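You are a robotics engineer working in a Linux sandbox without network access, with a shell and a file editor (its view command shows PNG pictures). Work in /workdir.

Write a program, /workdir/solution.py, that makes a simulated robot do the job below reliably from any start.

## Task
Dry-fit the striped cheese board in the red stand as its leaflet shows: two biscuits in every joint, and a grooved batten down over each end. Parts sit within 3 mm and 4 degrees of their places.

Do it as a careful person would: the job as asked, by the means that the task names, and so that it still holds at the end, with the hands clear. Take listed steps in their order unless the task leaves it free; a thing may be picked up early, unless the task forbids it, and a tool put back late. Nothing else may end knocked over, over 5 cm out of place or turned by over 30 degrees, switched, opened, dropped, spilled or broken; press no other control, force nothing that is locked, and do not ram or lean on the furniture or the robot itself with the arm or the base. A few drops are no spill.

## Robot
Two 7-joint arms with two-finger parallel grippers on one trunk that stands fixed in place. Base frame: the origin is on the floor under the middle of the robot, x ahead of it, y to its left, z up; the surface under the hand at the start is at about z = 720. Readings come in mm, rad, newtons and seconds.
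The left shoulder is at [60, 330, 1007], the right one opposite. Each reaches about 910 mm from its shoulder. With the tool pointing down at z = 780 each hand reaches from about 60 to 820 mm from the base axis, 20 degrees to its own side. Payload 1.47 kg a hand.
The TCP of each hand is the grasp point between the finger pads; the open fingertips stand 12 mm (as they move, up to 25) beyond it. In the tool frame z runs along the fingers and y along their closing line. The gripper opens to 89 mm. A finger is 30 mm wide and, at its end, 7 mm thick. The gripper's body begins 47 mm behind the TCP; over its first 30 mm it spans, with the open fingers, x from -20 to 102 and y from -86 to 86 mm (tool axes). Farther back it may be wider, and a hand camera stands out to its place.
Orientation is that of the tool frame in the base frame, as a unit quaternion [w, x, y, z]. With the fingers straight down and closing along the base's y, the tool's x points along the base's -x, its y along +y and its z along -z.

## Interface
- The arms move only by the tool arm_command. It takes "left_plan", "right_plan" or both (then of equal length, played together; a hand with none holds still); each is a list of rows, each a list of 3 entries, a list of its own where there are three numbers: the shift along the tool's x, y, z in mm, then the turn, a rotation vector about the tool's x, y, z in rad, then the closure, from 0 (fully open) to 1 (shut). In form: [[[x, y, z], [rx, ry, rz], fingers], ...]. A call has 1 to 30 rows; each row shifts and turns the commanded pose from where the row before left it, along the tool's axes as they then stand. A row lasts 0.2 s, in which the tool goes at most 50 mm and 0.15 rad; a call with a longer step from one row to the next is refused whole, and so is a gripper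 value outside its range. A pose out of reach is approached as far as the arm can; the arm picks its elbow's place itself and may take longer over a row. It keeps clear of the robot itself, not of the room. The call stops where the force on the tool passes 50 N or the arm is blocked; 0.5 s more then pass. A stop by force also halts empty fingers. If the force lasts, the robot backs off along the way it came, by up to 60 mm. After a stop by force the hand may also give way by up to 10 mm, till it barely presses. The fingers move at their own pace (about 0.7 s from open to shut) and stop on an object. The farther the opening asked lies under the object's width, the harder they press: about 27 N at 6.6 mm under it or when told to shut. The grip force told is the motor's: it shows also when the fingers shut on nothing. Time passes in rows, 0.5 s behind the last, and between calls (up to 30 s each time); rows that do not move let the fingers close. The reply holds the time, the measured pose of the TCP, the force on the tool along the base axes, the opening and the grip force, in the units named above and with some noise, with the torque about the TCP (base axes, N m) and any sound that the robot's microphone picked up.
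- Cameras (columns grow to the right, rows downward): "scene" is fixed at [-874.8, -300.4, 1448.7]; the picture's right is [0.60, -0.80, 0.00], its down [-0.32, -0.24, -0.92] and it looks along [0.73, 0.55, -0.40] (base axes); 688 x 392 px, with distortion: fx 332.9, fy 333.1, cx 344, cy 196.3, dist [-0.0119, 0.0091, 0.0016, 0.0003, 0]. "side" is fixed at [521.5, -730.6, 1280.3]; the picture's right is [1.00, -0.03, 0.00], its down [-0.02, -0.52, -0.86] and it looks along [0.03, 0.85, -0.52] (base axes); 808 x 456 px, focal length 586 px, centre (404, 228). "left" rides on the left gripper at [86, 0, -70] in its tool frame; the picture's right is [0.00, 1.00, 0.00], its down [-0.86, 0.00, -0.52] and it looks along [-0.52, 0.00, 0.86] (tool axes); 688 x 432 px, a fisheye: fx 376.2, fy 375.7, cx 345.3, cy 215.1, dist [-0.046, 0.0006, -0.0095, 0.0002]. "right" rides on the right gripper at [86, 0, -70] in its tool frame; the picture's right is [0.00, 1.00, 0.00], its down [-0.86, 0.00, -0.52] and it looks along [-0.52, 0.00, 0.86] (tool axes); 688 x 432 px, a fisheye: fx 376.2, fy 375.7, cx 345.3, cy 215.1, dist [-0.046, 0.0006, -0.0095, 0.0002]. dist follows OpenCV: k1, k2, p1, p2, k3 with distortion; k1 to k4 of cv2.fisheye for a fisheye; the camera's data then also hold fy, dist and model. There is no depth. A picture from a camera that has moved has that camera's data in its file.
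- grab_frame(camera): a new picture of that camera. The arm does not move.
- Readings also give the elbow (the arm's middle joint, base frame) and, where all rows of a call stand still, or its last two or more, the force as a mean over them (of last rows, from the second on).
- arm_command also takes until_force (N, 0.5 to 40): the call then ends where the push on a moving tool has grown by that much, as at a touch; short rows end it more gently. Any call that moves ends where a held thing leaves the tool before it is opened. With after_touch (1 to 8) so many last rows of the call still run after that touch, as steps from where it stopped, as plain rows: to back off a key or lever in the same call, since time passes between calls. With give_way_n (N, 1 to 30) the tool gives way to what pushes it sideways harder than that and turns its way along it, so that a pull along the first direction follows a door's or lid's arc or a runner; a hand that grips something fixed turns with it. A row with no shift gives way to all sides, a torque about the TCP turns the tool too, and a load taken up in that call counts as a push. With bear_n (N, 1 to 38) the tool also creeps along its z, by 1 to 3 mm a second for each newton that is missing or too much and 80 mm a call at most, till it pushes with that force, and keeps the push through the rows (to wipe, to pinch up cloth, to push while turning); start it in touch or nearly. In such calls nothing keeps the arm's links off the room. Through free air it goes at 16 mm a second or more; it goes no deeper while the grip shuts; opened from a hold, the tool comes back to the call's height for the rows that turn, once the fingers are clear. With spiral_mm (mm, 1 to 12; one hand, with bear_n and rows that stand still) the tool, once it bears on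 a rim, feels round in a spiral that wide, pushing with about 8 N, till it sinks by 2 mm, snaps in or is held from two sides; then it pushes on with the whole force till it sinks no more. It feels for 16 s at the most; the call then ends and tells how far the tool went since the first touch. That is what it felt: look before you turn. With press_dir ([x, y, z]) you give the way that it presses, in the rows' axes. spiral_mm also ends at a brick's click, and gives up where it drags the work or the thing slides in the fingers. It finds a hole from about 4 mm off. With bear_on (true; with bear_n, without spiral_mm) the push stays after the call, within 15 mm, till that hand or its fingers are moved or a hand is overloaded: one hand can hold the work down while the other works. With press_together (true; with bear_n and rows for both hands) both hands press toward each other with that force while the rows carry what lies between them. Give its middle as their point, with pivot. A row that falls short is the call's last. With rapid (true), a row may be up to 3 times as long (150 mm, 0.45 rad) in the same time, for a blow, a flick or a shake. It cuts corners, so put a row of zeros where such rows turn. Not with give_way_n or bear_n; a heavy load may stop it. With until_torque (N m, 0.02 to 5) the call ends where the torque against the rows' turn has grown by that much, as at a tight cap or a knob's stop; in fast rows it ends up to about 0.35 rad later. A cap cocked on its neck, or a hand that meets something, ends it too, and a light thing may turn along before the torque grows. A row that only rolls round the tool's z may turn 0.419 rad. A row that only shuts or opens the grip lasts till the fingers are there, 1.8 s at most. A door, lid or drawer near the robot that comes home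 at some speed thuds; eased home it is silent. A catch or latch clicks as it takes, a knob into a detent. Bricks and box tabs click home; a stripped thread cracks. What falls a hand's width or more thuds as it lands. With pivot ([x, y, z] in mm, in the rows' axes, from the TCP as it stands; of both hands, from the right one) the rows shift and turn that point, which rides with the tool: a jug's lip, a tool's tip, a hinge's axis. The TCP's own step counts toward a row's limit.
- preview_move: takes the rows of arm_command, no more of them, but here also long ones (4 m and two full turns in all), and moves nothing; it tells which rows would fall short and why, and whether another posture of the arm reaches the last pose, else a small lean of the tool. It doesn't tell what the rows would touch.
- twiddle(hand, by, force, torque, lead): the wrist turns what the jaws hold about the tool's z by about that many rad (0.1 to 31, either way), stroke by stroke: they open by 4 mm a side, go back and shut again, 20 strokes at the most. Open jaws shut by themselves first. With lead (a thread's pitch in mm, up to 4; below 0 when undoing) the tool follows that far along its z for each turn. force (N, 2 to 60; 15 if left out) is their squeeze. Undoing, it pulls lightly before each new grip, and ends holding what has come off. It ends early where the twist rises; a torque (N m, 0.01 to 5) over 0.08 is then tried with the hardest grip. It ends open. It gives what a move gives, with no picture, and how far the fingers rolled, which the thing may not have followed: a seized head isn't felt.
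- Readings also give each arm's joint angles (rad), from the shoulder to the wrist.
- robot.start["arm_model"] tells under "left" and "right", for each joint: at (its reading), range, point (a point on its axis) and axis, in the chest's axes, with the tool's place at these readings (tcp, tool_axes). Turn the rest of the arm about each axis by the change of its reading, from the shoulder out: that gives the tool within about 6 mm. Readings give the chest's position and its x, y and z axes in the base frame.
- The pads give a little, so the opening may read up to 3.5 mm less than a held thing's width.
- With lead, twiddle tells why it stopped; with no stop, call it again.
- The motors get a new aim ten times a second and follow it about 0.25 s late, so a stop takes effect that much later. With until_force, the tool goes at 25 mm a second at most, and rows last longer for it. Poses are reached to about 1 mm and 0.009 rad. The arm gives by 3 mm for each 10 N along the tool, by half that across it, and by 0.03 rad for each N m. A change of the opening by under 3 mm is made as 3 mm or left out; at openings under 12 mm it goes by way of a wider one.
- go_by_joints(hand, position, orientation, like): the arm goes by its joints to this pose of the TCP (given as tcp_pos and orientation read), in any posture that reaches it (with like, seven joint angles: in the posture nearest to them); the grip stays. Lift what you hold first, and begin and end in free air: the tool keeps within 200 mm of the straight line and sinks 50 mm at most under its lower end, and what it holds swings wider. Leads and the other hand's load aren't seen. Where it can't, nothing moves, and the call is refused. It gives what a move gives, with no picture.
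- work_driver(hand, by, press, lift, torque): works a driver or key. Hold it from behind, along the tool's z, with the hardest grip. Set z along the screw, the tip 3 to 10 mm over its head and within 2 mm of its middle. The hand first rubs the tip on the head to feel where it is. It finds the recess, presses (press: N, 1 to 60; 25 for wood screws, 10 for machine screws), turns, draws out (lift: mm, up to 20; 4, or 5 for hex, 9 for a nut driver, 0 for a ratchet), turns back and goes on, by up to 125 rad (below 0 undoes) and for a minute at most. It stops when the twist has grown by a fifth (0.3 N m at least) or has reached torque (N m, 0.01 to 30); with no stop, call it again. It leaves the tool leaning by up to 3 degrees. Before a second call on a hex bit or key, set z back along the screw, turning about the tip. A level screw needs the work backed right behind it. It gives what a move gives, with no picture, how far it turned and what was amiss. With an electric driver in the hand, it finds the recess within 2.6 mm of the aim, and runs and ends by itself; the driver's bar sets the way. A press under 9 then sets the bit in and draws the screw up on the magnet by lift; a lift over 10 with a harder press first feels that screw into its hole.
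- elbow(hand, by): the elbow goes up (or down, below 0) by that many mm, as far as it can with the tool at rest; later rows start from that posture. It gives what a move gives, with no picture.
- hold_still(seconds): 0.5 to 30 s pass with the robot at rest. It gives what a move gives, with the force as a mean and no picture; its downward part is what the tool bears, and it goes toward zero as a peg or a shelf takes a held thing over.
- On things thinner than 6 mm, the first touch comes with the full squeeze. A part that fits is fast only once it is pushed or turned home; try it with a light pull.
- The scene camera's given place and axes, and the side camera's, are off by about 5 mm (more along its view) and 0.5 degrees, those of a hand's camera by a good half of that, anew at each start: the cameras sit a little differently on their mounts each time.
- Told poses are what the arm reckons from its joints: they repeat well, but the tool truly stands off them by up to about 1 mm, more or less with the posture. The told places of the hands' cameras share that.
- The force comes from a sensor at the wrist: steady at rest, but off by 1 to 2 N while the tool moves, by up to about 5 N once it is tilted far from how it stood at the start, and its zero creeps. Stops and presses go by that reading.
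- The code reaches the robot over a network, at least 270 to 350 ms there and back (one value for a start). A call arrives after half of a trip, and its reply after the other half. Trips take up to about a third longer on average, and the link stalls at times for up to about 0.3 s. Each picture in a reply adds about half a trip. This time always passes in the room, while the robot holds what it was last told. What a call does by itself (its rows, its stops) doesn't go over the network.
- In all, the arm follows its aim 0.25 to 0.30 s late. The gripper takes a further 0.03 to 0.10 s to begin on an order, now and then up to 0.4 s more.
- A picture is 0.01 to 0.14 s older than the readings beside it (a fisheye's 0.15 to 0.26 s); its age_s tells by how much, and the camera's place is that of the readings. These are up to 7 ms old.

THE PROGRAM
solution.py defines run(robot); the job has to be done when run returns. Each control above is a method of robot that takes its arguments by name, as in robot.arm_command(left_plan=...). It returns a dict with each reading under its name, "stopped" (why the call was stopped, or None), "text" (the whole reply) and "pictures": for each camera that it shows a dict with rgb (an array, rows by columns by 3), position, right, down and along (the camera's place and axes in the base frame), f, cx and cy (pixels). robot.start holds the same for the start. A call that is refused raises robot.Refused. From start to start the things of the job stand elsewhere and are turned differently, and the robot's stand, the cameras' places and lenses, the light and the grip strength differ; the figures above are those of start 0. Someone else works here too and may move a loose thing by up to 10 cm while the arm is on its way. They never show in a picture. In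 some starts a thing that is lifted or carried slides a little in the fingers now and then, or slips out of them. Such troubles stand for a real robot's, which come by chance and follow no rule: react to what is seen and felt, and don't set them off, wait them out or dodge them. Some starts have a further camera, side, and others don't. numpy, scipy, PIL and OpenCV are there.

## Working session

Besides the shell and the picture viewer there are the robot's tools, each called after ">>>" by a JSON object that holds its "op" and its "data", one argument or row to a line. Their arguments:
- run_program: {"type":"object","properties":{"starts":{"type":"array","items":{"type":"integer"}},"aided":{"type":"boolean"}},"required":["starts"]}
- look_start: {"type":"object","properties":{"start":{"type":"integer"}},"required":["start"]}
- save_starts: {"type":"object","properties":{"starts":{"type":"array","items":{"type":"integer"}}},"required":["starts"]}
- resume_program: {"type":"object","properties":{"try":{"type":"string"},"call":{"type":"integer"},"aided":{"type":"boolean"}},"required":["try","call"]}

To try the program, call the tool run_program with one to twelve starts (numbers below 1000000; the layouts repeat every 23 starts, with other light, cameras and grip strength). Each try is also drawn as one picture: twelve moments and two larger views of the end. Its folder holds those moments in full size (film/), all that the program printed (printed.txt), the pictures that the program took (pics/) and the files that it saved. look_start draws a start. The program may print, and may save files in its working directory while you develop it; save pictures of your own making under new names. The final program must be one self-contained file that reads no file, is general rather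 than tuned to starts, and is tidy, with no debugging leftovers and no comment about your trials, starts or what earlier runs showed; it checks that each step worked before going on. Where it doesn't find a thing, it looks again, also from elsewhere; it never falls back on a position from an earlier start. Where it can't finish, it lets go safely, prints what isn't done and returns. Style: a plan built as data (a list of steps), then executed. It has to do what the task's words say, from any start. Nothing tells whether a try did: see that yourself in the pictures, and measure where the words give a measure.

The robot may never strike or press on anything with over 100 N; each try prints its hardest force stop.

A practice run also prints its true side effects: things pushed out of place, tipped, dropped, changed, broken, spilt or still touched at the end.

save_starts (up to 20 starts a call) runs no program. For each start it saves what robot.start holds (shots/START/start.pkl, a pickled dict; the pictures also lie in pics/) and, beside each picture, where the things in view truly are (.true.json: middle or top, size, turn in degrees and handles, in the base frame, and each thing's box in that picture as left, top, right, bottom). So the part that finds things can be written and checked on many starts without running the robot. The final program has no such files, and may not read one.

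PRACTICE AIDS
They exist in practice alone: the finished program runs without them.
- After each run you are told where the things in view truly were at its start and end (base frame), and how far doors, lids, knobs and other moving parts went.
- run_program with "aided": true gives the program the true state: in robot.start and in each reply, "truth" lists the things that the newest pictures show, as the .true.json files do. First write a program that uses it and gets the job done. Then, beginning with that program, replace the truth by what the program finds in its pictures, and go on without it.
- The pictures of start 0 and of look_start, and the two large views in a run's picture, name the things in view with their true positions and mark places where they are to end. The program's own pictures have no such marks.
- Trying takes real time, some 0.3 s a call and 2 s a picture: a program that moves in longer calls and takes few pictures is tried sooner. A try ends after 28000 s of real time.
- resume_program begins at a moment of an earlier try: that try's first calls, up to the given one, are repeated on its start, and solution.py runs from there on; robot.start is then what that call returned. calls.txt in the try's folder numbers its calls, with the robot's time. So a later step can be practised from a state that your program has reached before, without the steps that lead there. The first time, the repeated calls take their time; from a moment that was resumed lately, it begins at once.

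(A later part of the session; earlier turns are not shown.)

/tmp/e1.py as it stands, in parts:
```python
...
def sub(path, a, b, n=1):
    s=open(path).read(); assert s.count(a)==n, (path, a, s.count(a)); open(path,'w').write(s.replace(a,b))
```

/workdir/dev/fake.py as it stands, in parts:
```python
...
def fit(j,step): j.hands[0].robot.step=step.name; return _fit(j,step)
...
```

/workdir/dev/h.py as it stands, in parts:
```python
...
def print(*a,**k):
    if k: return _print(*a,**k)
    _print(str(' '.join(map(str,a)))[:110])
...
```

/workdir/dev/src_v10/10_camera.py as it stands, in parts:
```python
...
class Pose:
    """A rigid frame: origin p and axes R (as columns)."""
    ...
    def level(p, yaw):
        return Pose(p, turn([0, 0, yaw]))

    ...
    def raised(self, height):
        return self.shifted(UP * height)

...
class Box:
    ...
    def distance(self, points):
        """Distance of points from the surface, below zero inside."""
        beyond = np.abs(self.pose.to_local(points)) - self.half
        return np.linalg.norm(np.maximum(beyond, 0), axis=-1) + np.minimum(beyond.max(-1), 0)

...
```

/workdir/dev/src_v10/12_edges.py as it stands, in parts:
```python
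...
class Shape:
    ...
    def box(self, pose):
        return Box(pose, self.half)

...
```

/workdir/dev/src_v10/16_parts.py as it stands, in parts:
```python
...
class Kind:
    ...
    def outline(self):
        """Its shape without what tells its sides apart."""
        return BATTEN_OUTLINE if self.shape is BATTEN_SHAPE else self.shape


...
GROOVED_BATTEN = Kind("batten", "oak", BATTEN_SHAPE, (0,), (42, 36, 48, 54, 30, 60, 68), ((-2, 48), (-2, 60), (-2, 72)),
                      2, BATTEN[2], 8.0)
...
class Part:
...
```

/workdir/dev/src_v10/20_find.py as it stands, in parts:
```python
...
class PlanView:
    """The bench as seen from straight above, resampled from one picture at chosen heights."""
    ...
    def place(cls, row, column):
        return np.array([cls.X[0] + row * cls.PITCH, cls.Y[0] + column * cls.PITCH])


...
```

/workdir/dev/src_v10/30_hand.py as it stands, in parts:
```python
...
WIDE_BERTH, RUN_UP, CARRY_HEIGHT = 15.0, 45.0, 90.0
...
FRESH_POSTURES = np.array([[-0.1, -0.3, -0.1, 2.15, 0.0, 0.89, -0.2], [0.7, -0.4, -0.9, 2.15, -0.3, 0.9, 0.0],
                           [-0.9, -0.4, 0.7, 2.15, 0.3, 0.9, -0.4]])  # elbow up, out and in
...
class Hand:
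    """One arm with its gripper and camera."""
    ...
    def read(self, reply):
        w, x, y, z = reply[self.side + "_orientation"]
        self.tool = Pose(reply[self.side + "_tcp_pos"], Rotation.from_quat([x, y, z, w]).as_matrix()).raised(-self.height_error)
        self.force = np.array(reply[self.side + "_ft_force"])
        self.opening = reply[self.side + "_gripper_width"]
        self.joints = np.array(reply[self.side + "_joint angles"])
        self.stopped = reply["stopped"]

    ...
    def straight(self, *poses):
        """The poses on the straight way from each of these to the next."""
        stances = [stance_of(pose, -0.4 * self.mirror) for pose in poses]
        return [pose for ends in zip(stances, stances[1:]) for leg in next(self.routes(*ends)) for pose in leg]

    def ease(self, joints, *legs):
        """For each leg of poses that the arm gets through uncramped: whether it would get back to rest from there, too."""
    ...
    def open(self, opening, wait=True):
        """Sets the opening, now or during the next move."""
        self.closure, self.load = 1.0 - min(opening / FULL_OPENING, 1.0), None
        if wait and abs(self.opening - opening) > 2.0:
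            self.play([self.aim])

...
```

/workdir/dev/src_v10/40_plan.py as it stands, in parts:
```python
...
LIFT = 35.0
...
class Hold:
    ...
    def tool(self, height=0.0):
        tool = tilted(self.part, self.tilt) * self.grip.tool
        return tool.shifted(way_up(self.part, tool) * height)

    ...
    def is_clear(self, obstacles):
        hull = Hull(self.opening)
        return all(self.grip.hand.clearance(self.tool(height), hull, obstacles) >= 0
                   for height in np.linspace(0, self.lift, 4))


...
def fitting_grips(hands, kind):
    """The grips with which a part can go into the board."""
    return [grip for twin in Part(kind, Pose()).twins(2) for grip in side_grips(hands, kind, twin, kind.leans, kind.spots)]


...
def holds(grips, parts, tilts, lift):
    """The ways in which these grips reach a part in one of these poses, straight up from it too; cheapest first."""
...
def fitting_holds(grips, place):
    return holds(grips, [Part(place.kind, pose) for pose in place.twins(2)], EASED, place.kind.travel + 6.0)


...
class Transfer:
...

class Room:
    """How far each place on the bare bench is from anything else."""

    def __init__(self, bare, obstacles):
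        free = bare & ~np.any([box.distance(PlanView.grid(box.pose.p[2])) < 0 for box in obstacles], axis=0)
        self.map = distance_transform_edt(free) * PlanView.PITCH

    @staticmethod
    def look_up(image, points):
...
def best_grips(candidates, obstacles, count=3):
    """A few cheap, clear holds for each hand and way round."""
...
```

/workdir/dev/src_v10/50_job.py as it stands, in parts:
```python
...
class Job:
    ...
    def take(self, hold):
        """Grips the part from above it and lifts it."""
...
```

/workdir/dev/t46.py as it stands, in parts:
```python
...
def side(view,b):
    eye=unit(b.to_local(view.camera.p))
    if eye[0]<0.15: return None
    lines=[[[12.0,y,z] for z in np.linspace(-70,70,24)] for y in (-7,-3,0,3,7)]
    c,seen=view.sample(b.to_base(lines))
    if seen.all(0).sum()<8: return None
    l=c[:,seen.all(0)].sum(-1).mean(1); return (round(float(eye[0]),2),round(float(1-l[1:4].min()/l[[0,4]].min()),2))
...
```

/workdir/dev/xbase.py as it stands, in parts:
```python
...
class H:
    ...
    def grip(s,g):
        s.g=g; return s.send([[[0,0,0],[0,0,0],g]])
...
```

View /workdir/runs/035_start74/film.png

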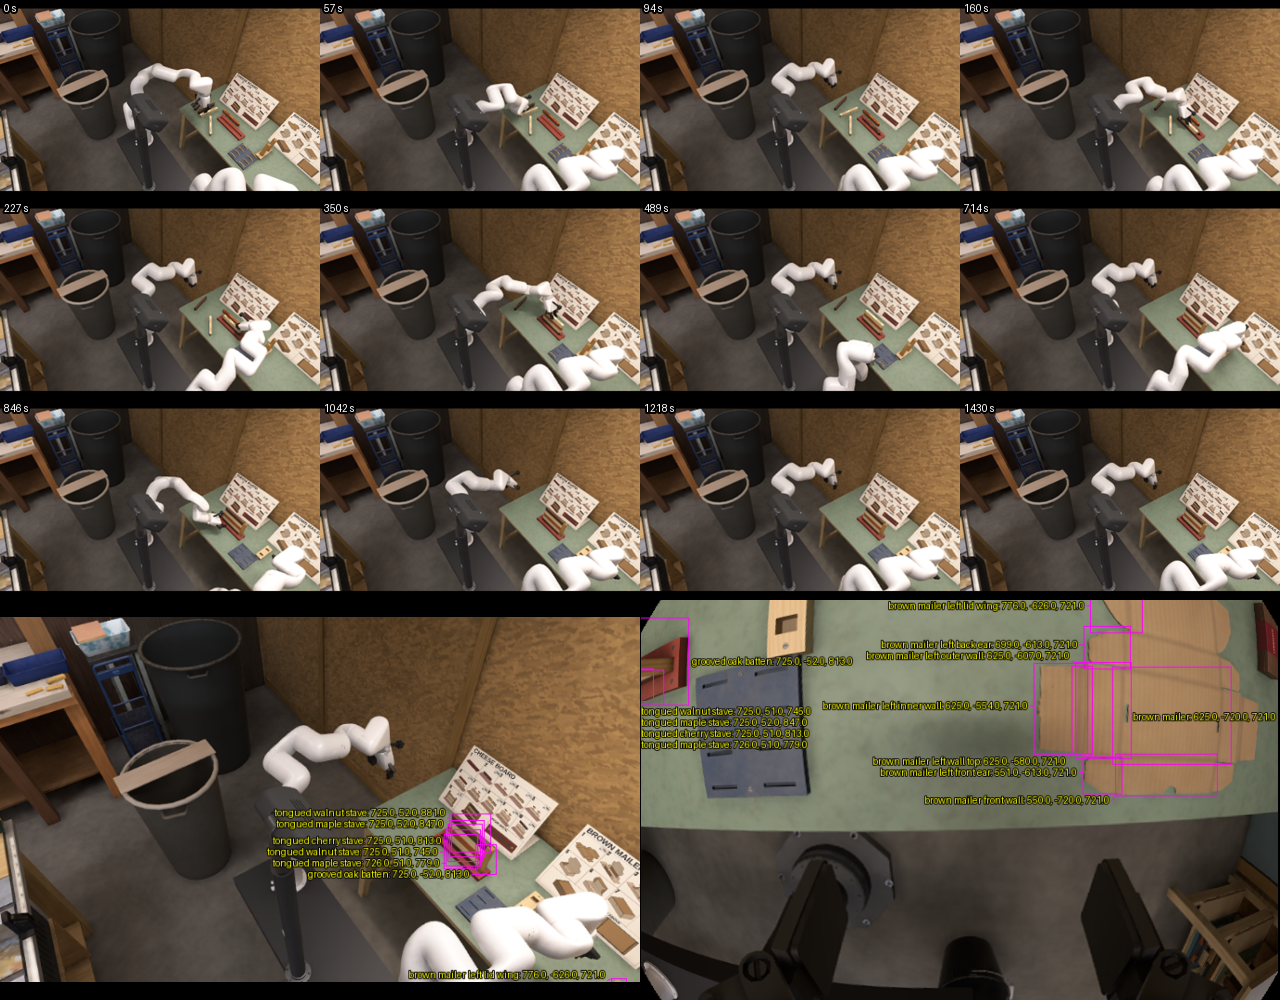

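```bash
cd /workdir; sed -n 198,340p src/40_plan.py; cat dev/all.sh; sed -n 1,200p dev/fake.py | tail -45
```

```text
    def spots(self, part):
        """Places where a part could stand, or a fallen one lie, each with the room round it."""
        rest = laid_level(part.kind.shape, Pose(R=part.pose.R if part.fallen else None), BENCH_Z)
        outline = part.kind.shape.box(rest).points(20.0)
        nudges = np.array(list(itertools.product(range(0, 40, 10), range(0, 50, 10), [0])))
        for yaw, *corner in itertools.product(np.radians(range(0, 360, 30)), range(500, 680, 40), range(-300, 450, 50), [0]):
            rooms = self.round((corner + nudges)[:, None] + outline @ turn(UP * yaw).T)
            if rooms.max() > 16.0:
                yield Part(part.kind, Pose.level(corner + nudges[rooms.argmax()], yaw) * rest, True, part.fallen), rooms.max()


def best_grips(candidates, obstacles, count=3):
    """A few cheap, clear holds for each hand and way round."""
    groups = {}
    for hold in sorted(candidates, key=lambda hold: hold.grip.cost + hold.cost):
        group = groups.setdefault((hold.grip.hand, *np.sign(np.round(hold.grip.tool.R[:, 1]))), {})
        if len(group) < count and hold.grip not in group and hold.is_clear(obstacles):
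            group[hold.grip] = hold
    return [hold for group in groups.values() for hold in group.values()]


def plan_setting_aside(takes, place, spots, hands, obstacles, later_obstacles):
    """How a part gets to one of these spots on the bench, from where it can later go to its place."""
    fits = best_grips(fitting_holds(fitting_grips(hands, place.kind), place), later_obstacles)
    options = []
    for spot, room in spots:
        downs = [Transfer(take, put) for take in takes for put in holds([take.grip], [spot], (0,), LIFT)]
        ups = [Transfer(take, fit) for fit in fits for take in holds([fit.grip], [spot], (0,), LIFT)]
        if downs and ups:
            down, up = min(downs, key=lambda t: t.cost), min(ups, key=lambda t: t.cost)
            options.append((down.cost + up.cost + max(0.0, 60.0 - room) / 8.0, down, up))
    return next((down for _, down, up in sorted(options, key=lambda option: option[0])
                 if down.put.is_clear(obstacles) and up.take.is_clear(later_obstacles)), None)


def plan_laying_out(takes, spots, obstacles):
    """How a fallen part gets to a roomy spot between the hands."""
    transfers = [(take.grip.cost + take.cost + put.cost + abs(spot.pose.p[1]) / 40.0 + max(0.0, 70.0 - room) / 6.0, Transfer(take, put))
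                 for spot, room in spots for take in takes for put in holds([take.grip], [spot], (0,), LIFT)]
    return next((transfer for _, transfer in sorted(transfers, key=lambda t: t[0]) if transfer.put.is_clear(obstacles)), None)


def drag_shifts(part, along, room, obstacles):
    """The shifts that bring a fallen part more into the open when it is pressed this far along its length, each with
    what it gains. An end can only be pulled, and the rest then trails."""
    half = part.kind.shape.half
    length = part.pose.R @ (half * (half > 50))
    spine = part.pose.p + np.outer(np.linspace(along - 0.4 * along, along, 3) if along else np.linspace(-0.9, 0.9, 7), length)
    gaps = [min(box.distance(spine).min(), np.median(half)) - 1.5 for box in obstacles]
    for yaw in 2 * ALL_YAWS[::2]:
        way = np.array([math.cos(yaw), math.sin(yaw), 0])
        for shift in np.outer(np.arange(6.0, 200.0, 6.0), way) if along * (way @ length) > -20.0 else ():
            if any(box.distance(spine + shift).min() < gap for box, gap in zip(obstacles, gaps)) or spine[:, 0].min() + shift[0] < 520:
                break
            gain = room.hardship(spine) - room.hardship(spine + shift) - np.linalg.norm(shift) / 15.0
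            if gain > 0 and np.linalg.norm(shift) > 20:
                yield gain, shift


def pressing_holds(hands, part, along, obstacles):
    """How a corner of the shut fingers can be set on a fallen part, this far along its length."""
    half, grips = part.kind.shape.half, []
    top = part.pose.to_base(along * half * (half > 50)) + UP * np.min(half / (np.abs(part.pose.R[2]) + 1e-9))
    for azimuth, lean in itertools.product(2 * ALL_YAWS[::4], np.radians([20, 35, 50, 62])):
        tool = Pose(top, orientation(azimuth, 0, lean)) * Pose([FINGER_WIDTH / 2, 0, -FINGER_REACH])
        grips += [Grip(hand, part.pose.inverse() * tool, 0.0, 0.0, lean) for hand in hands]
    return best_grips(holds(grips, [part], (0,), LIFT), obstacles)


def plan_drag(hands, part, room, obstacles):
    """How shut fingers slide a fallen part straight to where it is easier to get: their hold and the shift."""
    options, hull = [], Hull(0.0)
    for along in (0, 0.85, -0.85) if part.kind.shape.half.max() > 50 else (0,):
        presses = sorted(pressing_holds(hands, part, along, obstacles), key=lambda press: press.cost + press.grip.cost)
        options += [(gain, presses, shift) for gain, shift in drag_shifts(part, along, room, obstacles) if presses]
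    for _, presses, shift in sorted(options, key=lambda option: -option[0]):
        for press in presses:
            hand, tools = press.grip.hand, [press.tool().shifted(shift * share) for share in np.linspace(1, 0, 10)]
            if hand.stretch(tools[0]) <= MOST_STRETCH and all(hand.clearance(tool, hull, obstacles) >= 0 for tool in tools):
                return press, shift
    return None


# ---------------------------------------------------------------- passing a part from hand to hand

MEETING_POINTS = [(580, 0, 790), (580, 0, 830), (560, 0, 880), (540, 0, 950), (520, 0, 1020)]
MEETING_TURNS = [(0, -25, 0), (0, -5, 0), (0, -45, 0), (0, -25, 30), (0, -25, -30)]  # degrees about x, y and z


@dataclass
class Handover:
    take: Hold  # of the giving hand
    meeting: Pose  # of the part
    grip: Grip  # of the other hand
    put: Hold  # with that grip, which may have the part upside down

    @property
    def offering(self):
        """The giving hand's tool pose."""
        return self.meeting * self.take.grip.tool


def can_meet(giving, taking):
    """Whether two grips on one part leave room for each other, coming and going."""
    if not -0.8 < giving.tool.R[:, 2] @ taking.tool.R[:, 2] < 0.45:
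        return False
    hull = Hull(taking.width + 2 * FINGER_ROOM)
    boxes = [box.grown(8.0) for box in BODY] + finger_boxes(giving.width) + finger_boxes(giving.width + 2 * FINGER_ROOM)
    for giver, taker in ((0, 0), (0, RUN_UP / 2), (RUN_UP / 2, 0)):
        points = backed_off(giving.tool, giver).to_local(backed_off(taking.tool, taker).to_base(hull.points))
        if any(np.any(box.distance(points) < hull.room + 2.0) for box in boxes):
            return False
    return True


def meeting_poses(giving, taking):
    """Poses of a part in which each hand comes from its own side, and the taking hand's camera looks down."""
    a, b = giving.tool.R[:, 2], taking.tool.R[:, 2]
    level = Rotation.align_vectors([-UP, [0, taking.hand.mirror, 0]], [a + b, a - b])[0]
    for point, degrees in itertools.product(MEETING_POINTS, MEETING_TURNS):
        R = (Rotation.from_euler("xyz", degrees, degrees=True) * level).as_matrix()
        if (R @ taking.tool.R @ NOMINAL_MOUNT.R)[2, 2] < -0.3:
            yield Pose(point - R @ (giving.tool.p + taking.tool.p) / 2, R)


def plan_handover(takes, place, hands, obstacles):
    """How a part gets from one of these holds into the other hand, in a grip with which that hand can fit it."""
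    fits = best_grips(fitting_holds(fitting_grips(hands, place.kind), place), obstacles)
    pairs = [Transfer(take, fit) for take in takes for fit in fits if take.grip.hand is not fit.grip.hand]
    pairs.sort(key=lambda pair: pair.cost + pair.put.grip.cost)
    for pair, twin in itertools.product(pairs, Part(place.kind, Pose()).twins(0)):
        grips = pair.take.grip, replace(pair.put.grip, tool=twin * pair.put.grip.tool)
        for meeting in meeting_poses(*grips) if can_meet(*grips) else ():
            if all(grip.hand.can_take(meeting * grip.tool, Part(place.kind, grip.tool.inverse()), obstacles) for grip in grips):
                return Handover(pair.take, meeting, grips[1], pair.put)
    return None


cd /workdir; (python3 dev/fake.py 0 1 2 3 4 5 6 7 8 9 10 11 > /tmp/a.txt 2>&1 &  python3 dev/fake.py 12 13 14 15 16 17 18 19 20 21 22 > /tmp/b.txt 2>&1; wait); cat /tmp/a.txt /tmp/b.txt | cut -c1-500
        s.t+=.9
        return s.reply()
    def elbow(s,hand,by):
        a=(s.q[hand][0]-s.q[hand][2])/2; p,R=s.K[hand].fk(s.q[hand])[:2]
        if s.q[hand][5]>0: s.q[hand],_=s.K[hand].ik(p,R,REST_POSTURE+[a,0,-a,0,0,0,0])
        return s.reply()
    def go_by_joints(s,hand,position,orientation,like):
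        R=q2R(orientation); q,e=s.K[hand].ik(np.array(position),R,like)
        P=np.array([s.K[hand].fk(x)[0] for x in np.linspace(s.q[hand],q,20)]); line=np.linspace(P[0],P[-1],60)
        sink=min(P[0,2],P[-1,2])-P[:,2].min(); off=np.linalg.norm(P[:,None]-line,axis=2).min(1).max()
        if sink>45 or off>180: s.events.append(f'REFUSED {hand} [{s.step}] {sink:.0f} {off:.0f} {s.q[hand].round(1)}'); raise s.Refused()
        s.q[hand]=q; s.aim[hand]=Pose(position,R); s.t+=4
        s.events.append(f'J{hand[0]}{like[0]:.1f}'+('*'+s.step[:22].replace(' ','_'))*bool(s.width[hand]>0))
        return s.reply()
class DV:
    def behind(s,b): return s
    def uncovered(s): return s
edge_strength=lambda *a:0
Hand.view=lambda s,*a:DV()
def locate(views,shape,guess,*a,**k): return guess,1.0
Job.sight=lambda s,view,part:(part.pose,1.0)
_shut=Hand.shut
def shut(h,part,width): h.robot.width[h.side]=width; _shut(h,part,width); h.robot.width[h.side]=width
Hand.shut=shut
_open=Hand.open
def opn(h,*a,**k): h.robot.width[h.side]=0; _open(h,*a,**k)
Hand.open=opn
def survey(j):
    for hand in j.hands:
        j.use(hand); hand.open(FULL_OPENING)
        for *p,le in SURVEY_ROUNDS[0][hand.side]: hand.travel(Pose(p,orientation(0,0,math.radians(le))),j.obstacles())
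    m=mk(LAY); j.stand,j.rack,j.holder,j.loose,j.bare=m.stand,m.rack,m.holder,m.loose,m.bare
    for p in j.loose:
        if p.kind is GROOVED_BATTEN: p.pose=Pose.level([round(p.pose.p[0],-1),round(p.pose.p[1],-1),811],np.pi/2)
Job.survey=survey
_fit=Job.fit
def fit(j,step): j.hands[0].robot.step=step.name; return _fit(j,step)
Job.fit=fit
_aside=Job.set_aside
def aside(j,part,step):
    r=_aside(j,part,step); j.hands[0].robot.events.append('P'+part.kind.name[:3]+(str(r.pose.p[:2].round())+'%d'%np.degrees(r.pose.yaw) if r else '-none')); return r
Job.set_aside=aside
if os.environ.get('PATCH'): exec(os.environ['PATCH'])
for LAY in map(int,sys.argv[1:]):
    r=Fake((LAY+int(os.environ.get('SHIFT',0)))%23); t=time.time(); run(r); print(LAY,'t %d cpu %d'%(r.t,time.time()-t),' '.join(r.events),flush=True)
```

```bash
cd /workdir; cat src/22_stray.py; cat dev/inj.py dev/cfg.py | head -70
```

```text
# ---------------------------------------------------------------- finding parts that have fallen

def faces_of(shape, margin=0.0):
    """Points over a part's faces, or a margin outside of them, and the outward area that each stands for."""
    points, areas, half = [], [], shape.half + margin
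    counts = np.clip(np.round(half / 2.5), 2, 14).astype(int)
    for axis, way in itertools.product(range(3), (1, -1)):
        lines = [[way] if k == axis else (np.arange(n) + 0.5) * 2 / n - 1 for k, n in enumerate(counts)]
        face = np.stack(np.meshgrid(*lines), -1).reshape(-1, 3) * half
        points += list(face)
        areas += [np.eye(3)[axis] * way * 4 * half.prod() / half[axis] / len(face)] * len(face)
    points, areas = np.array(points), np.array(areas)
    if shape is BISCUIT_SHAPE:
        taper = 1 - (points[:, 0] / half[0]) ** 2
        points[:, 2], areas[:, :2] = points[:, 2] * taper, areas[:, :2] * taper[:, None]
    return points, areas


class StrayWood:
    """The wood in some pictures that the wooden things already known don't account for."""

    def __init__(self, views, wooden, solids, hollows):
        self.views, self.maps = [view.behind(wooden) for view in views], []
        self.solids, self.hollows = solids, hollows
        for view in views:
            r, b = np.moveaxis(chroma(cv2.GaussianBlur(view.rgb, (0, 0), 0.7)) - chroma(view.bench), -1, 0)
            wood = ramp(r - b, 0.1, 0.25) * (1.0 - MATERIALS["red"](r, b, None))
            wood = cv2.medianBlur((2 * wood - 1).astype(np.float32), 3)
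            known = view.behind([box.grown(2.5) for box in wooden]).clear
            self.maps.append(np.where(np.isinf(known), wood, 0.0).astype(np.float32))

    def evidence(self, points):
        """For each picture: 1 where it shows such wood, -1 where it shows none, 0 where it can't tell."""
        return [cv2.remap(image, view.project(points).astype(np.float32), None, cv2.INTER_LINEAR)
                for view, image in zip(self.views, self.maps)]

    def lumps(self, area):
        """The points of each space that such wood may fill, over this area of the plan and down to near the bench."""
        grid = np.stack([PlanView.grid(BENCH_Z + height)[::2, ::2] for height in np.arange(2.0, 180.0, 5.0)])
        evidence = np.array([self.evidence(level) for level in grid])
        labels, _ = label((evidence.min(1) > -0.3) & ((evidence > 0.3).sum(1) >= 2) & area[::2, ::2], np.ones((3, 3, 3)))
        lumps = [grid[labels == k] for k in np.unique(labels[:9])[1:]]
        return sorted([lump for lump in lumps if len(lump) >= 12], key=len)[-8:]

    def sunk(self, points):
        """For each set of points, how deep it reaches into the bench or something on it."""
        middle = points.mean((0, 1))
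        radius = np.linalg.norm(points - middle, axis=-1).max()
        solids, hollows = ([box for box in boxes if box.distance(middle) < radius] for boxes in (self.solids, self.hollows))
        depth = np.max([BENCH_Z - points[..., 2], *[-box.distance(points) for box in solids]], axis=0)
        return np.min([depth, *[box.distance(points) for box in hollows]], axis=0).max(1, initial=0.0)

    def cover(self, faces, origins, turns):
        """For many poses of a part: how much such wood its outline covers in all pictures, less what else it covers,
        how much of it the pictures can tell, and the points of its faces."""
        points, areas = (np.einsum("nij,mj->nmi", turns, vectors) for vectors in faces)
        points += origins[:, None]
        cover, told = 0.0, 0.0
        for view, evidence in zip(self.views, self.evidence(points)):
            sight = view.camera.p - points
            area = np.maximum(np.sum(areas * sight, axis=-1), 0.0) / np.linalg.norm(sight, axis=-1)
            cover, told = cover + np.sum(area * evidence, axis=1), told + np.sum(area * np.abs(evidence), axis=1)
        return cover, told, points

    def fit(self, shape, guess, spread):
        """Moves and turns a part till it best covers the wood. Returns its pose and the area covered."""
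        rng, faces = np.random.default_rng(0), faces_of(shape)
        lengthwise = shape.half == shape.half.max()
        mean, scatter = np.zeros(6), np.diag(np.square([*np.where(lengthwise, 2.0, 1.0) * spread, *np.where(lengthwise, 0.25, 0.12)]))
        for _ in range(14):
            steps = rng.multivariate_normal(mean, scatter, 100)
            cover, told, points = self.cover(faces, guess.to_base(steps[:, :3]), guess.R @ turn(steps[:, 3:]))
            cover -= 0.05 * told * self.sunk(points[:, ::3])
            best = np.argsort(-cover)[:16]
            scatter = 0.3 * scatter + 0.7 * (steps[best] - mean).T @ (steps[best] - mean) / len(best)
            mean = steps[best].mean(0)
        return guess.nudged(mean), cover.max()

    def likeness(self, shape, pose):
        """1 where there is such wood all over a part's outline and none round it."""
        (cover, told, _), (wide_cover, wide_told, _) = (self.cover(faces_of(shape, rim), pose.p[None], pose.R[None]) for rim in (0, 8))
        return (cover / (told + 50.0) - (wide_cover - cover) / (wide_told - told + 50.0)).item() / 2

    def fit_rolled(self, shape, guess, spread):
        """The best fit for any roll about the part's length."""
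        along = np.eye(3)[shape.half.argmax()]
        return best_fit(self.fit(shape, guess * Pose(R=turn(along * roll)), spread) for roll in ALL_YAWS[::15])

    def find(self, shape, area):
        """The pose of a part that lies about in this area of the plan, and its likeness."""
        fits = [(None, 0.0)]
        for lump in self.lumps(area):
            middle = lump.mean(0)
            along = np.linalg.eigh(np.cov((lump - middle).T))[1][:, -1]
            if 0.4 < np.ptp(lump @ along) / (2 * shape.half.max()) < 2.0:
                R = Rotation.align_vectors([along, UP], np.roll(np.eye(3), -shape.half.argmax(), axis=0)[:2], [100, 1])[0]
                pose, _ = self.fit_rolled(shape, Pose(middle, R.as_matrix()), 6.0)
                fits.append((pose, self.likeness(shape, pose)))
        return best_fit(fits)

    def level_fits(self, shape, rough):
        """The poses near a rough one in which a part lies squarely on the bench, the rack or the stand."""
        along = shape.half == shape.half.max()
        for z, roll in itertools.product(BENCH_Z + np.array([0.0, RACK[2], STAND[2]]), (0, math.pi / 2)):
            pose = laid_level(shape, rough * Pose(R=turn(along * roll)), z)
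            if abs(pose.p[2] - rough.p[2]) < 8.0:
                yield squared(locate_resting(self.views, shape, pose, 5.0, 0.06, z + 1.0)[0], pose.p[2])

    def sharpened(self, shape, rough):
        """A rough pose moved onto the edges in the pictures."""
        def merit(pose):
            sunk = self.sunk(pose.to_base(faces_of(shape)[0])[None]).item()
            return mean_edge_strength(self.views, shape, pose) * self.likeness(shape, pose) / (1 + (sunk / 4.0) ** 2)

        rolls = (0, 22, -22, 45, -45, 67, -67, 90) if shape is BATTEN_OUTLINE else (0, 25, -25, 50, -50)
        fits = [(pose, merit(pose)) for pose in (rough, *rolled_fits(self.views, shape, rough, rolls, 4.0, 3.0))]
        return best_fit(fits + [(pose, 1.1 * merit(pose)) for pose in self.level_fits(shape, best_fit(fits)[0])])[0]


def laid_level(shape, pose, z):
    """A part's pose if it lay squarely on a top at this height."""
    return squared(pose, z + shape.half[np.abs(pose.R[2]).argmax()])


def right_way_round(views, part):
    """Of the poses with the same outline, the one that has the part's slots or groove where the pictures show them."""
    marked = {GROOVED_BATTEN: (GROOVE_LINES, 2), BOTTOM_STAVE: (SLOT_LINES, 0), TOP_STAVE: (SLOT_LINES * [1, 1, -1], 0)}
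    if part.kind not in marked:
        return part.pose
    lines, axis = marked[part.kind]
    return max((part.pose, part.pose.half_turned(axis)),
               key=lambda way: sum(contrast - 0.1 for contrast in recess_contrasts(views, way, lines)))




# ======== dev harness: drop injection
_INJ={'left':None,'right':None,'n':0,'done':set()}
def _arm(r,j,hold):
    pass
def _before_take(j,hold):
    i=_INJ['i']; rng=_INJ['rng']
    p=_PROB(i,hold.part.kind) if (i not in _INJ['done'] and not hold.part.fallen) else 0.0
    _INJ['pending']=(hold.grip.hand,int(rng.integers(*_ROWS)),i) if rng.random()<p else None
_wrap(Job,'take',None,_before_take)
class _Inj:
    def __init__(s,r): s._r=r; s.start=r.start; s.Refused=r.Refused
    def __getattr__(s,name): return getattr(s._r,name)
    def arm_command(s,**k):
        P=_INJ.get('pending')
        if P and P[0].load and P[0].side+'_plan' in k:
            hand,n,i=P; key=hand.side+'_plan'; rows=k[key]
            if 'until_force' in k: _INJ['pending']=None
            elif n>=len(rows): _INJ['pending']=(hand,n-len(rows),i)
            else:
                _INJ['pending']=None; _INJ['done'].add(i); c=1-(hand.grip_width+10)/89
                d=s._r.arm_command(**{key:(rows[:n]+[[a,b,c] for a,b,_ in rows[n:n+3]]+[[[0,0,0],[0,0,0],c]])[:30]})
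                d=s._r.arm_command(**{key:[[[0,0,0],[0,0,0],1.0]]}); _N['call']+=1
                _log('INJECTED',hand.load.kind.name,d[hand.side+'_tcp_pos']); d['stopped']='injected'
                return d
        return s._r.arm_command(**k)
_run2=run
class _Stop(Exception): pass
def _maybe_stop(j,step):
    if j.steps.index(step)>=_LAST: raise _Stop()
_fit0=Job.fit
def _fit1(j,step):
    _INJ['i']=j.steps.index(step); _maybe_stop(j,step)
    if _ONLY is None or _INJ['i'] in _ONLY: _fit0(j,step)
Job.fit=_fit1
def run(robot):
    _INJ['rng']=np.random.default_rng(int(abs(robot.start['left_tcp_pos'][0]*1000+robot.start['pictures']['scene']['position'][0]*77))+_SEED)
    _run2(_Inj(robot))

_PROB=lambda i,kind:1.0
_ROWS=(4,24); _LAST=99; _SEED=0; _ONLY=(13,14)
```

```bash
cd /workdir; cat > /tmp/patch.py <<'E'
_play0=Hand.play
def _play1(h,poses,*a,**k):
    if h.load and h.load.kind is GROOVED_BATTEN and len(poses)>6:
        P=np.array([(p*h.load.pose).p for p in poses]); h.robot.events.append('[%s n%d x%d z%d]'%(h.side[0],len(P),P[:,0].min(),P[:,2].max()-805))
    return _play0(h,poses,*a,**k)
Hand.play=_play1
E
dev/build.sh; export PATCH="$(cat /tmp/patch.py)"; bash dev/all.sh | grep -v "dry-fitted" | sed -E 's/ J[lr][-0-9.]+(\*[^ ]*)?//g' > /tmp/before.txt; cat /tmp/before.txt
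cat > /tmp/e2.py <<'E'
exec(open('/tmp/e1.py').read())
p='src/40_plan.py'
sub(p,'''        self.map = distance_transform_edt(free) * PlanView.PITCH
''','''        self.map = distance_transform_edt(free) * PlanView.PITCH
        self.front = PlanView.X[np.argmax(bare.sum(1) > 0.3 * bare.sum(1).max())]
''')
sub(p,'''        """Places where a part could stand, or a fallen one lie, each with the room round it."""
''','''        """Places where a part could stand, or a fallen one lie, each with the room round it. That counts for less
        where the part could topple off the bench."""
''')
sub(p,'''            if rooms.max() > 16.0:
                yield Part(part.kind, Pose.level(corner + nudges[rooms.argmax()], yaw) * rest, True, part.fallen), rooms.max()
''','''            overhangs = np.maximum(0.0, 0.85 * np.ptp(outline[:, 2]) - (corner[0] + nudges[:, 0] - self.front))
            if rooms.max() > 16.0:
                room, nudge = max((room, k) for k, room in enumerate(rooms - 1.5 * overhangs) if rooms[k] > 16.0)
                yield Part(part.kind, Pose.level(corner + nudges[nudge], yaw) * rest, True, part.fallen), room
''')
E
python3 /tmp/e2.py; dev/build.sh;  bash dev/all.sh | grep -v "dry-fitted" | sed -E 's/ J[lr][-0-9.]+(\*[^ ]*)?//g'
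```

```text
0 t 506 cpu 9 [r n9 x680 z192] [r n27 x570 z70] Pbat[570.   0.]-119 [l n8 x588 z192]
1 t 478 cpu 8 [r n9 x680 z192] [r n33 x537 z190] Pbat[570.   0.]-119 [l n7 x591 z192]
2 t 502 cpu 8 [r n9 x680 z192] [r n16 x570 z70] Pbat[570.  40.]59 [l n22 x577 z192]
3 t 522 cpu 10 [r n17 x570 z70] Pbat[570. -60.]90 [r n8 x588 z191] [r n8 x565 z98] [r n22 x540 z176] Pbat[570.  20.]-119 [l n7 x591 z192]
4 t 485 cpu 8 [r n9 x680 z192] [r n16 x570 z70] Pbat[570.  40.]59 [l n22 x577 z192]
5 t 484 cpu 8 [r n9 x679 z192] [r n27 x570 z70] Pbat[570.  -0.]-119 [l n8 x588 z192]
6 t 493 cpu 8 [r n9 x680 z192] [r n27 x570 z70] Pbat[570.   0.]-119 [l n8 x588 z192]
7 t 483 cpu 8 [r n9 x680 z192] [r n16 x570 z70] Pbat[570.  40.]59 [l n22 x577 z192]
8 t 502 cpu 8 [r n9 x680 z192] [r n27 x570 z70] Pbat[570. -50.]-119 [l n8 x588 z191]
9 t 477 cpu 8 [r n9 x680 z192] [r n27 x570 z70] Pbat[570.  -0.]-119 [l n8 x588 z192]
10 t 503 cpu 9 Pche[600. -30.]60 [r n9 x679 z192] [r n27 x570 z70] Pbat[570.  -0.]-119 [l n8 x588 z192]
11 t 496 cpu 8 [r n15 x570 z70] Pbat[ 570. -170.]89 [r n7 x592 z192] [r n8 x565 z98] [r n22 x540 z176] Pbat[570.  -0.]-119 [l n7 x591 z192]
12 t 488 cpu 8 [r n9 x680 z192] [r n27 x570 z70] Pbat[570.   0.]-119 [l n8 x588 z192]
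13 t 488 cpu 9 [r n9 x679 z192] [r n27 x570 z70] Pbat[570.  -0.]-119 [l n8 x588 z192]
14 t 494 cpu 8 [r n9 x679 z192] [r n27 x570 z70] Pbat[570.  -0.]-119 [l n8 x588 z192]
15 t 476 cpu 8 Pche[530. 210.]90 [r n9 x679 z192] [r n16 x570 z70] Pbat[570.  30.]59 [l n22 x577 z192]
16 t 488 cpu 8 [r n9 x680 z192] [r n16 x570 z70] Pbat[570.  40.]59 [l n22 x577 z192]
17 t 481 cpu 8 [r n9 x679 z192] [r n27 x570 z70] Pbat[570.  10.]-119 [l n8 x588 z192]
18 t 483 cpu 8 [r n9 x678 z192] [r n27 x570 z70] Pbat[570.  -0.]-119 [l n8 x588 z191]
19 t 551 cpu 10 [r n14 x610 z70] Pbat[610. -80.]89 [r n7 x634 z192] [r n17 x640 z70] Pbat[640.   0.]29 [l n14 x549 z145] [l n15 x533 z224]
20 t 490 cpu 8 [r n9 x679 z192] [r n27 x570 z70] Pbat[570.  10.]-119 [l n8 x588 z192]
21 t 505 cpu 9 Pche[610.  30.]60 [r n9 x680 z192] [r n27 x569 z70] Pbat[570.  -0.]-119 [l n8 x588 z192]
22 t 501 cpu 8 [r n9 x680 z192] [r n33 x537 z190] Pbat[570.   0.]-119 [l n7 x591 z192]
0 t 506 cpu 8 [r n9 x680 z192] [r n22 x630 z190] Pbat[630.  20.]59 [l n22 x635 z192]
1 t 483 cpu 8 [r n9 x680 z192] [r n8 x565 z98] [r n18 x542 z174] Pbat[610. 190.]89 [l n25 x615 z192]
2 t 501 cpu 8 [r n9 x680 z192] [r n15 x630 z70] Pbat[630.  40.]59 [l n22 x634 z192]
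3 t 530 cpu 10 [r n20 x610 z70] Pbat[610.  90.]90 [r n11 x617 z192] [r n8 x565 z98] [r n16 x542 z172] Pbat[610.  90.]59 [l n12 x549 z131] [l n15 x531 z211]
4 t 484 cpu 8 [r n9 x680 z192] [r n15 x630 z70] Pbat[630.  40.]59 [l n22 x634 z192]
5 t 489 cpu 8 [r n9 x679 z192] [r n9 x565 z98] [r n15 x544 z171] Pbat[630.  40.]60 [l n22 x634 z192]
6 t 501 cpu 8 [r n9 x680 z192] [r n9 x565 z98] [r n18 x542 z174] Pbat[610. 190.]89 [l n25 x615 z192]
7 t 483 cpu 8 [r n9 x680 z192] [r n15 x630 z70] Pbat[630.  40.]59 [l n22 x634 z192]
8 t 514 cpu 8 [r n9 x680 z192] [r n9 x565 z98] [r n18 x542 z173] Pbat[610. 190.]89 [l n14 x559 z127] [l n14 x541 z209]
9 t 495 cpu 8 [r n9 x680 z192] [r n9 x565 z98] [r n18 x542 z173] Pbat[610. 190.]89 [l n14 x559 z127] [l n14 x541 z209]
10 t 510 cpu 9 Pche[600. -20.]60 [r n9 x679 z192] [r n9 x565 z98] [r n18 x542 z174] Pbat[610. 190.]89 [l n25 x615 z191]
11 t 501 cpu 9 [r n20 x630 z70] Pbat[630.  90.]89 [r n11 x635 z191] [r n30 x579 z250] Pbat[610.  90.]59 [l n12 x549 z131] [l n15 x531 z211]
12 t 496 cpu 8 [r n9 x680 z192] [r n9 x565 z98] [r n18 x542 z174] Pbat[610. 190.]89 [l n25 x615 z192]
13 t 499 cpu 8 [r n9 x679 z192] [r n9 x565 z98] [r n15 x544 z171] Pbat[630.  40.]60 [l n13 x559 z127] [l n14 x541 z209]
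14 t 507 cpu 8 [r n9 x679 z192] [r n9 x565 z98] [r n18 x542 z174] Pbat[610. 190.]89 [l n14 x559 z127] [l n14 x541 z209]
15 t 476 cpu 8 Pche[530. 230.]90 [r n9 x679 z192] [r n15 x630 z70] Pbat[630.  40.]59 [l n22 x634 z192]
16 t 487 cpu 8 [r n9 x680 z192] [r n15 x630 z70] Pbat[630.  40.]59 [l n22 x634 z192]
17 t 486 cpu 8 [r n9 x679 z192] [r n9 x565 z98] [r n15 x544 z171] Pbat[630.  40.]60 [l n22 x634 z192]
18 t 501 cpu 8 [r n9 x678 z192] [r n9 x565 z98] [r n18 x542 z174] Pbat[610. 190.]89 [l n14 x559 z127] [l n14 x541 z209]
19 t 549 cpu 9 [r n14 x680 z70] Pbat[680. -60.]89 [r n7 x690 z192] [r n15 x680 z70] Pbat[680. -60.]29 [l n15 x549 z145] [l n15 x533 z224]
20 t 495 cpu 8 [r n9 x679 z192] [r n9 x565 z98] [r n15 x544 z171] Pbat[630.  40.]60 [l n22 x634 z192]
21 t 516 cpu 9 Pche[610.  30.]60 [r n9 x680 z192] [r n9 x565 z98] [r n15 x544 z171] Pbat[630.  40.]60 [l n13 x559 z127] [l n14 x541 z209]
22 t 506 cpu 8 [r n9 x680 z192] [r n8 x565 z98] [r n18 x542 z173] Pbat[610. 190.]89 [l n25 x615 z192]
```

```bash
cd /workdir; for d in runs/02[0-9]_* runs/03*; do [ -f $d/log.txt ] || continue; grep -q INJECTED $d/log.txt && continue; n=$(grep -c "has left" $d/log.txt); echo "$(basename $d) $n"; done | awk '{t++; s+=$2; if($2>0)k++} END{print t,"runs",s,"slips in",k}'; for d in runs/02[0-9]_* runs/03*; do [ -f $d/log.txt ] || continue; grep -q INJECTED $d/log.txt && continue; grep -A1 "batten has left" $d/log.txt | grep RECOVER | sed -E "s/ +/ /g; s|^|$(basename $d)|" | cut -c1-90; done;  cat runs/02[0-9]_*/log.txt runs/03*/log.txt | grep "has left" | sed -E 's/.*the (.*) has left.*/\1/' | sort | uniq -c
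```

```text
63 runs 49 slips in 24
026_start12 286 546.5 RECOVER left [ 642.4 82.7 1001.5] az-101 pi0 le42 w 0.0
026_start34 437 870.9 RECOVER right [ 575. -435.2 998.4] az0 pi-3 le13 w 0.0
030_start27 268 474.8 RECOVER right [ 789. -210.1 943.6] az-1 pi0 le25 w 0.0
030_start29 278 542.6 RECOVER right [555.2 -80.5 928.4] az0 pi0 le42 w 0.0
030_start45 282 523.2 RECOVER right [ 790.7 -362.5 940. ] az0 pi0 le25 w 0.0
031_start52 271 519.6 RECOVER right [ 695.4 -186.6 1013.3] az90 pi0 le42 w 0.0
031_start53 330 623.0 RECOVER right [610.5 -18.3 970.2] az-23 pi0 le25 w 0.0
031_start54 401 800.5 RECOVER right [ 790.4 -309.2 940.4] az0 pi0 le25 w 0.0
032_start68 385 794.1 RECOVER right [ 683.6 -185.9 1025.9] az91 pi0 le42 w 0.0
032_start68 480 1019.7 RECOVER right [602.5 -44.5 971.3] az133 pi0 le25 w 0.0
035_start74 366 722.5 RECOVER right [577.5 -4.9 935.9] az150 pi0 le25 w 0.0
035_start78 305 559.0 RECOVER right [ 680.5 -152.2 970.3] az77 pi0 le25 w 0.0
035_start78 341 644.4 RECOVER right [582.2 -33.3 786.7] az90 pi-25 le39 w 0.0
     27 batten
     31 biscuit
      4 cherry stave
      1 maple stave
      5 plain walnut stave
      7 slotted walnut stave
```

```bash
cd /workdir; cat > /tmp/patch2.py <<'E'
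exec(open('/tmp/patch.py').read())
def carries(t):
    hand=t.take.grip.hand; a,b=t.take.tool(),t.put.tool(); h=max(a.p[2],b.p[2])+CARRY_HEIGHT
    legs=[hand.straight(a,a.raised(h-a.p[2]),b.raised(h-b.p[2]),b)]
    return [hand.ease(q,hand.straight(hand.arm.place(q)[0],t.take.tool(LIFT),a),*legs) for q in FRESH_POSTURES]
_psa=plan_setting_aside
def plan_setting_aside(takes, place, spots, hands, obstacles, later_obstacles):
    fits = best_grips(fitting_holds(fitting_grips(hands, place.kind), place), later_obstacles)
    options = []
    for spot, room in spots:
        downs = [Transfer(take, put) for take in takes for put in holds([take.grip], [spot], (0,), LIFT)]
        ups = [Transfer(take, fit) for fit in fits for take in holds([fit.grip], [spot], (0,), LIFT)]
        if downs and ups:
            down, up = min(downs, key=lambda t: t.cost), min(ups, key=lambda t: t.cost)
            options.append((down.cost + up.cost + max(0.0, 60.0 - room) / 8.0, down, up))
    options.sort(key=lambda option: option[0])
    if place.kind is GROOVED_BATTEN:
        for c,down,up in options[:int(os.environ.get('N',25))]:
            s=down.put.part.pose
            f=lambda e:' '.join(''.join('T' if x else 'f' for x in y) or '-' for y in e)
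            print('%.1f'%c,s.p[:2],'%d'%np.degrees(s.yaw),'az %d'%np.degrees(down.put.tool().yaw),down.put.is_clear(obstacles),up.take.is_clear(later_obstacles),'|',f(carries(down)),'|',f(carries(up)))
    return next((down for _, down, up in options if down.put.is_clear(obstacles) and up.take.is_clear(later_obstacles)), None)
E
PATCH="$(cat /tmp/patch2.py)" N=22 python3 dev/fake.py 5 6 | cut -c1-150
```

```text
9.1 [630.  40.] 59 az -30 True True | TT TT TT | T T -
9.3 [630. -10.] 29 az -60 True True | TT TT TT | T T -
9.4 [630.  90.] 59 az -30 True True | TT TT TT | T T -
10.1 [610.  40.] 59 az -30 True True | TT TT TT | T T -
10.3 [610. -10.] 29 az -60 True True | TT TT TT | T T -
10.3 [630. -60.] 29 az -60 True True | TT TT TT | T T -
10.4 [610.  90.] 59 az -30 True True | TT TT TT | T T -
10.4 [610.  40.] 29 az -60 True True | TT T TT | T T T
10.5 [610. 190.] 89 az 0 True True | TT TT TT | T T -
10.8 [610. 240.] 89 az 0 True True | TT TT TT | T T -
11.5 [610. -10.] 59 az -30 True True | TT TT TT | T T -
11.9 [630. 190.] 89 az 0 True True | TT TT TT | T T -
11.9 [630. -60.] 0 az -90 True True | TT T TT | T T T
12.2 [630.  40.] 29 az -60 True True | TT T TT | T T T
12.4 [610. -10.] -120 az 149 True False | TT TT T | TT T TT
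12.5 [630. 240.] 89 az 0 True True | TT TT TT | T T -
12.5 [610. 140.] 59 az -30 True True | TT T TT | T T -
12.7 [610. -10.] 0 az -90 True True | TT TT TT | T T T
13.1 [610. -60.] 0 az -90 True True | TT T TT | T T T
13.2 [630. 140.] 59 az -30 True True | TT T TT | T T -
13.2 [630. -10.] 0 az -90 True True | TT T TT | T T T
13.8 [610. -60.] 29 az -60 True True | TT TT TT | T T -
The board is dry-fitted.
5 t 489 cpu 13 Jr-0.1 Jl0.7 [r n9 x679 z192] [r n9 x565 z98] Jr-0.1*left_batten [r n15 x544 z171] Pbat[630.  40.]60 [l n22 x634 z192]
9.1 [610. 190.] 89 az 0 True True | TT TT TT | T T -
9.4 [630.  40.] 59 az -30 True True | TT TT TT | T T -
9.6 [630.  90.] 59 az -30 True True | TT TT TT | T T -
9.7 [630. -10.] 29 az -60 True True | TT TT TT | T T -
10.0 [630. -60.] 29 az -60 True True | TT TT TT | T T -
10.6 [610. 240.] 89 az 0 True True | TT TT TT | T T -
10.6 [610.  40.] 59 az -30 True True | TT TT TT | T T -
10.6 [630. 190.] 89 az 0 True True | TT TT TT | T T -
10.9 [610.  90.] 59 az -30 True True | TT TT TT | T T -
10.9 [610.  40.] 29 az -60 True True | TT T TT | T T T
11.0 [610. -10.] 29 az -60 True True | TT TT TT | T T -
11.1 [610. -60.] 0 az -90 True True | TT T TT | T T T
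11.3 [610. -60.] 29 az -60 True True | TT TT TT | T T -
11.8 [630. -60.] 0 az -90 True True | TT TT TT | T T T
12.1 [610. -10.] 59 az -30 True True | TT TT TT | T T -
12.3 [610. -10.] -120 az 149 True False | TT TT T | TT T TT
12.4 [630.  40.] 29 az -60 True True | TT T TT | T T T
12.5 [630. 240.] 89 az 0 True True | TT T TT | T T -
12.6 [660.  40.] 59 az -30 True True | TT TT TT | T T -
12.7 [610. -60.] -90 az 180 True True | TT TT T | TT TT TT
12.7 [610. 140.] 59 az -30 True True | TT T TT | T T -
12.8 [610. -10.] 0 az -90 True True | TT TT TT | T T T
The board is dry-fitted.
6 t 501 cpu 13 Jr-0.1 Jr-0.1 Jl-0.1 [r n9 x680 z192] [r n9 x565 z98] Jr-0.1*left_batten [r n18 x542 z174] Pbat[610. 190.]89 [l n25 x615 z192]
```

```bash
cd /workdir; cat > /tmp/patch3.py <<'E'
exec(open('/tmp/patch.py').read())
import inspect
src=open('/workdir/src/40_plan.py').read()
cls=src[src.index('class Room:'):src.index('def best_grips')].replace('0.85 * np.ptp','%s * np.ptp'%os.environ['F']).replace('1.5 * overhangs','%s * overhangs'%os.environ['S'])
exec(cls)
fn=src[src.index('def plan_setting_aside'):src.index('def plan_laying_out')].replace('max(0.0, 60.0 - room) / 8.0','max(0.0, 60.0 - room) / 8.0 + 4.0 * any(box.distance(np.linspace(down.take.part.pose.p, spot.pose.p, 30)[4:]).min() < 30 for box in obstacles if box.pose.p[2]>780 and box.distance(down.take.part.pose.p)>70)')
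exec(fn)
E
export PATCH="$(cat /tmp/patch3.py)"; for fs in "0.85 0.6" "0.72 1.5" "0.72 1.0" "0.85 1.5"; do set -- $fs; echo "== $fs"; (F=$1 S=$2 python3 dev/fake.py 0 2 6 1 > /tmp/a.txt & F=$1 S=$2 python3 dev/fake.py 3 8 19 13 > /tmp/b.txt; wait); cat /tmp/a.txt /tmp/b.txt | grep -v "dry-fitted" | sed -E 's/ J[lr][-0-9.]+(\*[^ ]*)?//g'; done
```

```text
== 0.85 0.6
0 t 511 cpu 8 [r n9 x680 z192] [r n16 x590 z70] Pbat[590. -10.]29 [l n14 x559 z127] [l n14 x541 z209]
2 t 502 cpu 8 [r n9 x680 z192] [r n16 x590 z70] Pbat[590.  90.]59 [l n22 x596 z192]
6 t 492 cpu 8 [r n9 x680 z192] [r n16 x590 z70] Pbat[590. -10.]59 [l n22 x596 z191]
1 t 478 cpu 8 [r n9 x680 z192] [r n33 x541 z190] Pbat[580. -10.]-119 [l n7 x599 z192]
3 t 519 cpu 10 [r n17 x600 z70] Pbat[600. -60.]90 [r n8 x613 z192] [r n33 x553 z190] Pbat[570. -60.]-119 [l n7 x591 z192]
8 t 506 cpu 8 [r n9 x680 z192] [r n16 x590 z70] Pbat[590. -10.]59 [l n22 x596 z192]
19 t 549 cpu 9 [r n14 x640 z70] Pbat[640. -60.]89 [r n7 x658 z192] [r n16 x640 z70] Pbat[640. -40.]29 [l n15 x549 z145] [l n15 x533 z224]
13 t 493 cpu 8 [r n9 x679 z192] [r n16 x590 z70] Pbat[590. -10.]29 [l n14 x559 z127] [l n14 x541 z209]
== 0.72 1.5
0 t 511 cpu 9 [r n9 x680 z192] [r n15 x600 z70] Pbat[600. -10.]29 [l n14 x559 z127] [l n14 x541 z209]
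2 t 501 cpu 8 [r n9 x680 z192] [r n15 x610 z70] Pbat[610.  40.]59 [l n22 x615 z192]
6 t 491 cpu 8 [r n9 x680 z192] [r n16 x610 z70] Pbat[610. -10.]29 [l n18 x616 z192]
1 t 481 cpu 8 [r n9 x680 z192] [r n16 x600 z70] Pbat[600. -60.]29 [l n15 x559 z127] [l n14 x541 z209]
3 t 523 cpu 10 [r n17 x600 z70] Pbat[600. -60.]90 [r n8 x613 z192] [r n19 x610 z70] Pbat[ 610. -110.]0 [l n16 x549 z131] [l n15 x531 z211]
8 t 505 cpu 8 [r n9 x680 z192] [r n16 x610 z70] Pbat[610. -10.]29 [l n18 x616 z192]
19 t 549 cpu 10 [r n14 x650 z70] Pbat[650. -60.]89 [r n7 x666 z192] [r n16 x650 z70] Pbat[650. -40.]29 [l n15 x549 z145] [l n15 x533 z224]
13 t 493 cpu 8 [r n9 x679 z192] [r n15 x600 z70] Pbat[600. -10.]29 [l n14 x559 z127] [l n14 x541 z209]
== 0.72 1.0
0 t 511 cpu 9 [r n9 x680 z192] [r n15 x600 z70] Pbat[600. -10.]29 [l n14 x559 z127] [l n14 x541 z209]
2 t 501 cpu 8 [r n9 x680 z192] [r n15 x610 z70] Pbat[610.  40.]59 [l n22 x615 z192]
6 t 491 cpu 8 [r n9 x680 z192] [r n16 x610 z70] Pbat[610. -10.]29 [l n18 x616 z192]
1 t 481 cpu 8 [r n9 x680 z192] [r n16 x600 z70] Pbat[600. -60.]29 [l n15 x559 z127] [l n14 x541 z209]
3 t 519 cpu 10 [r n17 x600 z70] Pbat[600. -60.]90 [r n8 x613 z192] [r n33 x553 z190] Pbat[570. -60.]-119 [l n7 x591 z192]
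8 t 505 cpu 9 [r n9 x680 z192] [r n16 x610 z70] Pbat[610. -10.]29 [l n18 x616 z192]
19 t 549 cpu 9 [r n14 x650 z70] Pbat[650. -60.]89 [r n7 x666 z192] [r n16 x650 z70] Pbat[650. -40.]29 [l n15 x549 z145] [l n15 x533 z224]
13 t 493 cpu 8 [r n9 x679 z192] [r n15 x600 z70] Pbat[600. -10.]29 [l n14 x559 z127] [l n14 x541 z209]
== 0.85 1.5
0 t 511 cpu 9 [r n9 x680 z192] [r n15 x630 z70] Pbat[630. -10.]29 [l n14 x559 z127] [l n14 x541 z209]
2 t 501 cpu 8 [r n9 x680 z192] [r n15 x630 z70] Pbat[630.  40.]59 [l n22 x634 z192]
6 t 491 cpu 8 [r n9 x680 z192] [r n15 x630 z70] Pbat[630. -60.]29 [l n18 x635 z192]
1 t 481 cpu 8 [r n9 x680 z192] [r n15 x630 z70] Pbat[ 630. -110.]29 [l n16 x559 z127] [l n14 x541 z209]
3 t 530 cpu 11 [r n20 x610 z70] Pbat[610.  90.]90 [r n11 x617 z192] [r n8 x565 z98] [r n16 x542 z172] Pbat[610.  90.]59 [l n12 x549 z131] [l n15 x531 z211]
8 t 505 cpu 9 [r n9 x680 z192] [r n15 x630 z70] Pbat[630. -60.]29 [l n18 x635 z192]
19 t 549 cpu 10 [r n14 x680 z70] Pbat[680. -60.]89 [r n7 x690 z192] [r n15 x680 z70] Pbat[680. -60.]29 [l n15 x549 z145] [l n15 x533 z224]
13 t 493 cpu 8 [r n9 x679 z192] [r n15 x630 z70] Pbat[630. -10.]29 [l n14 x559 z127] [l n14 x541 z209]
```

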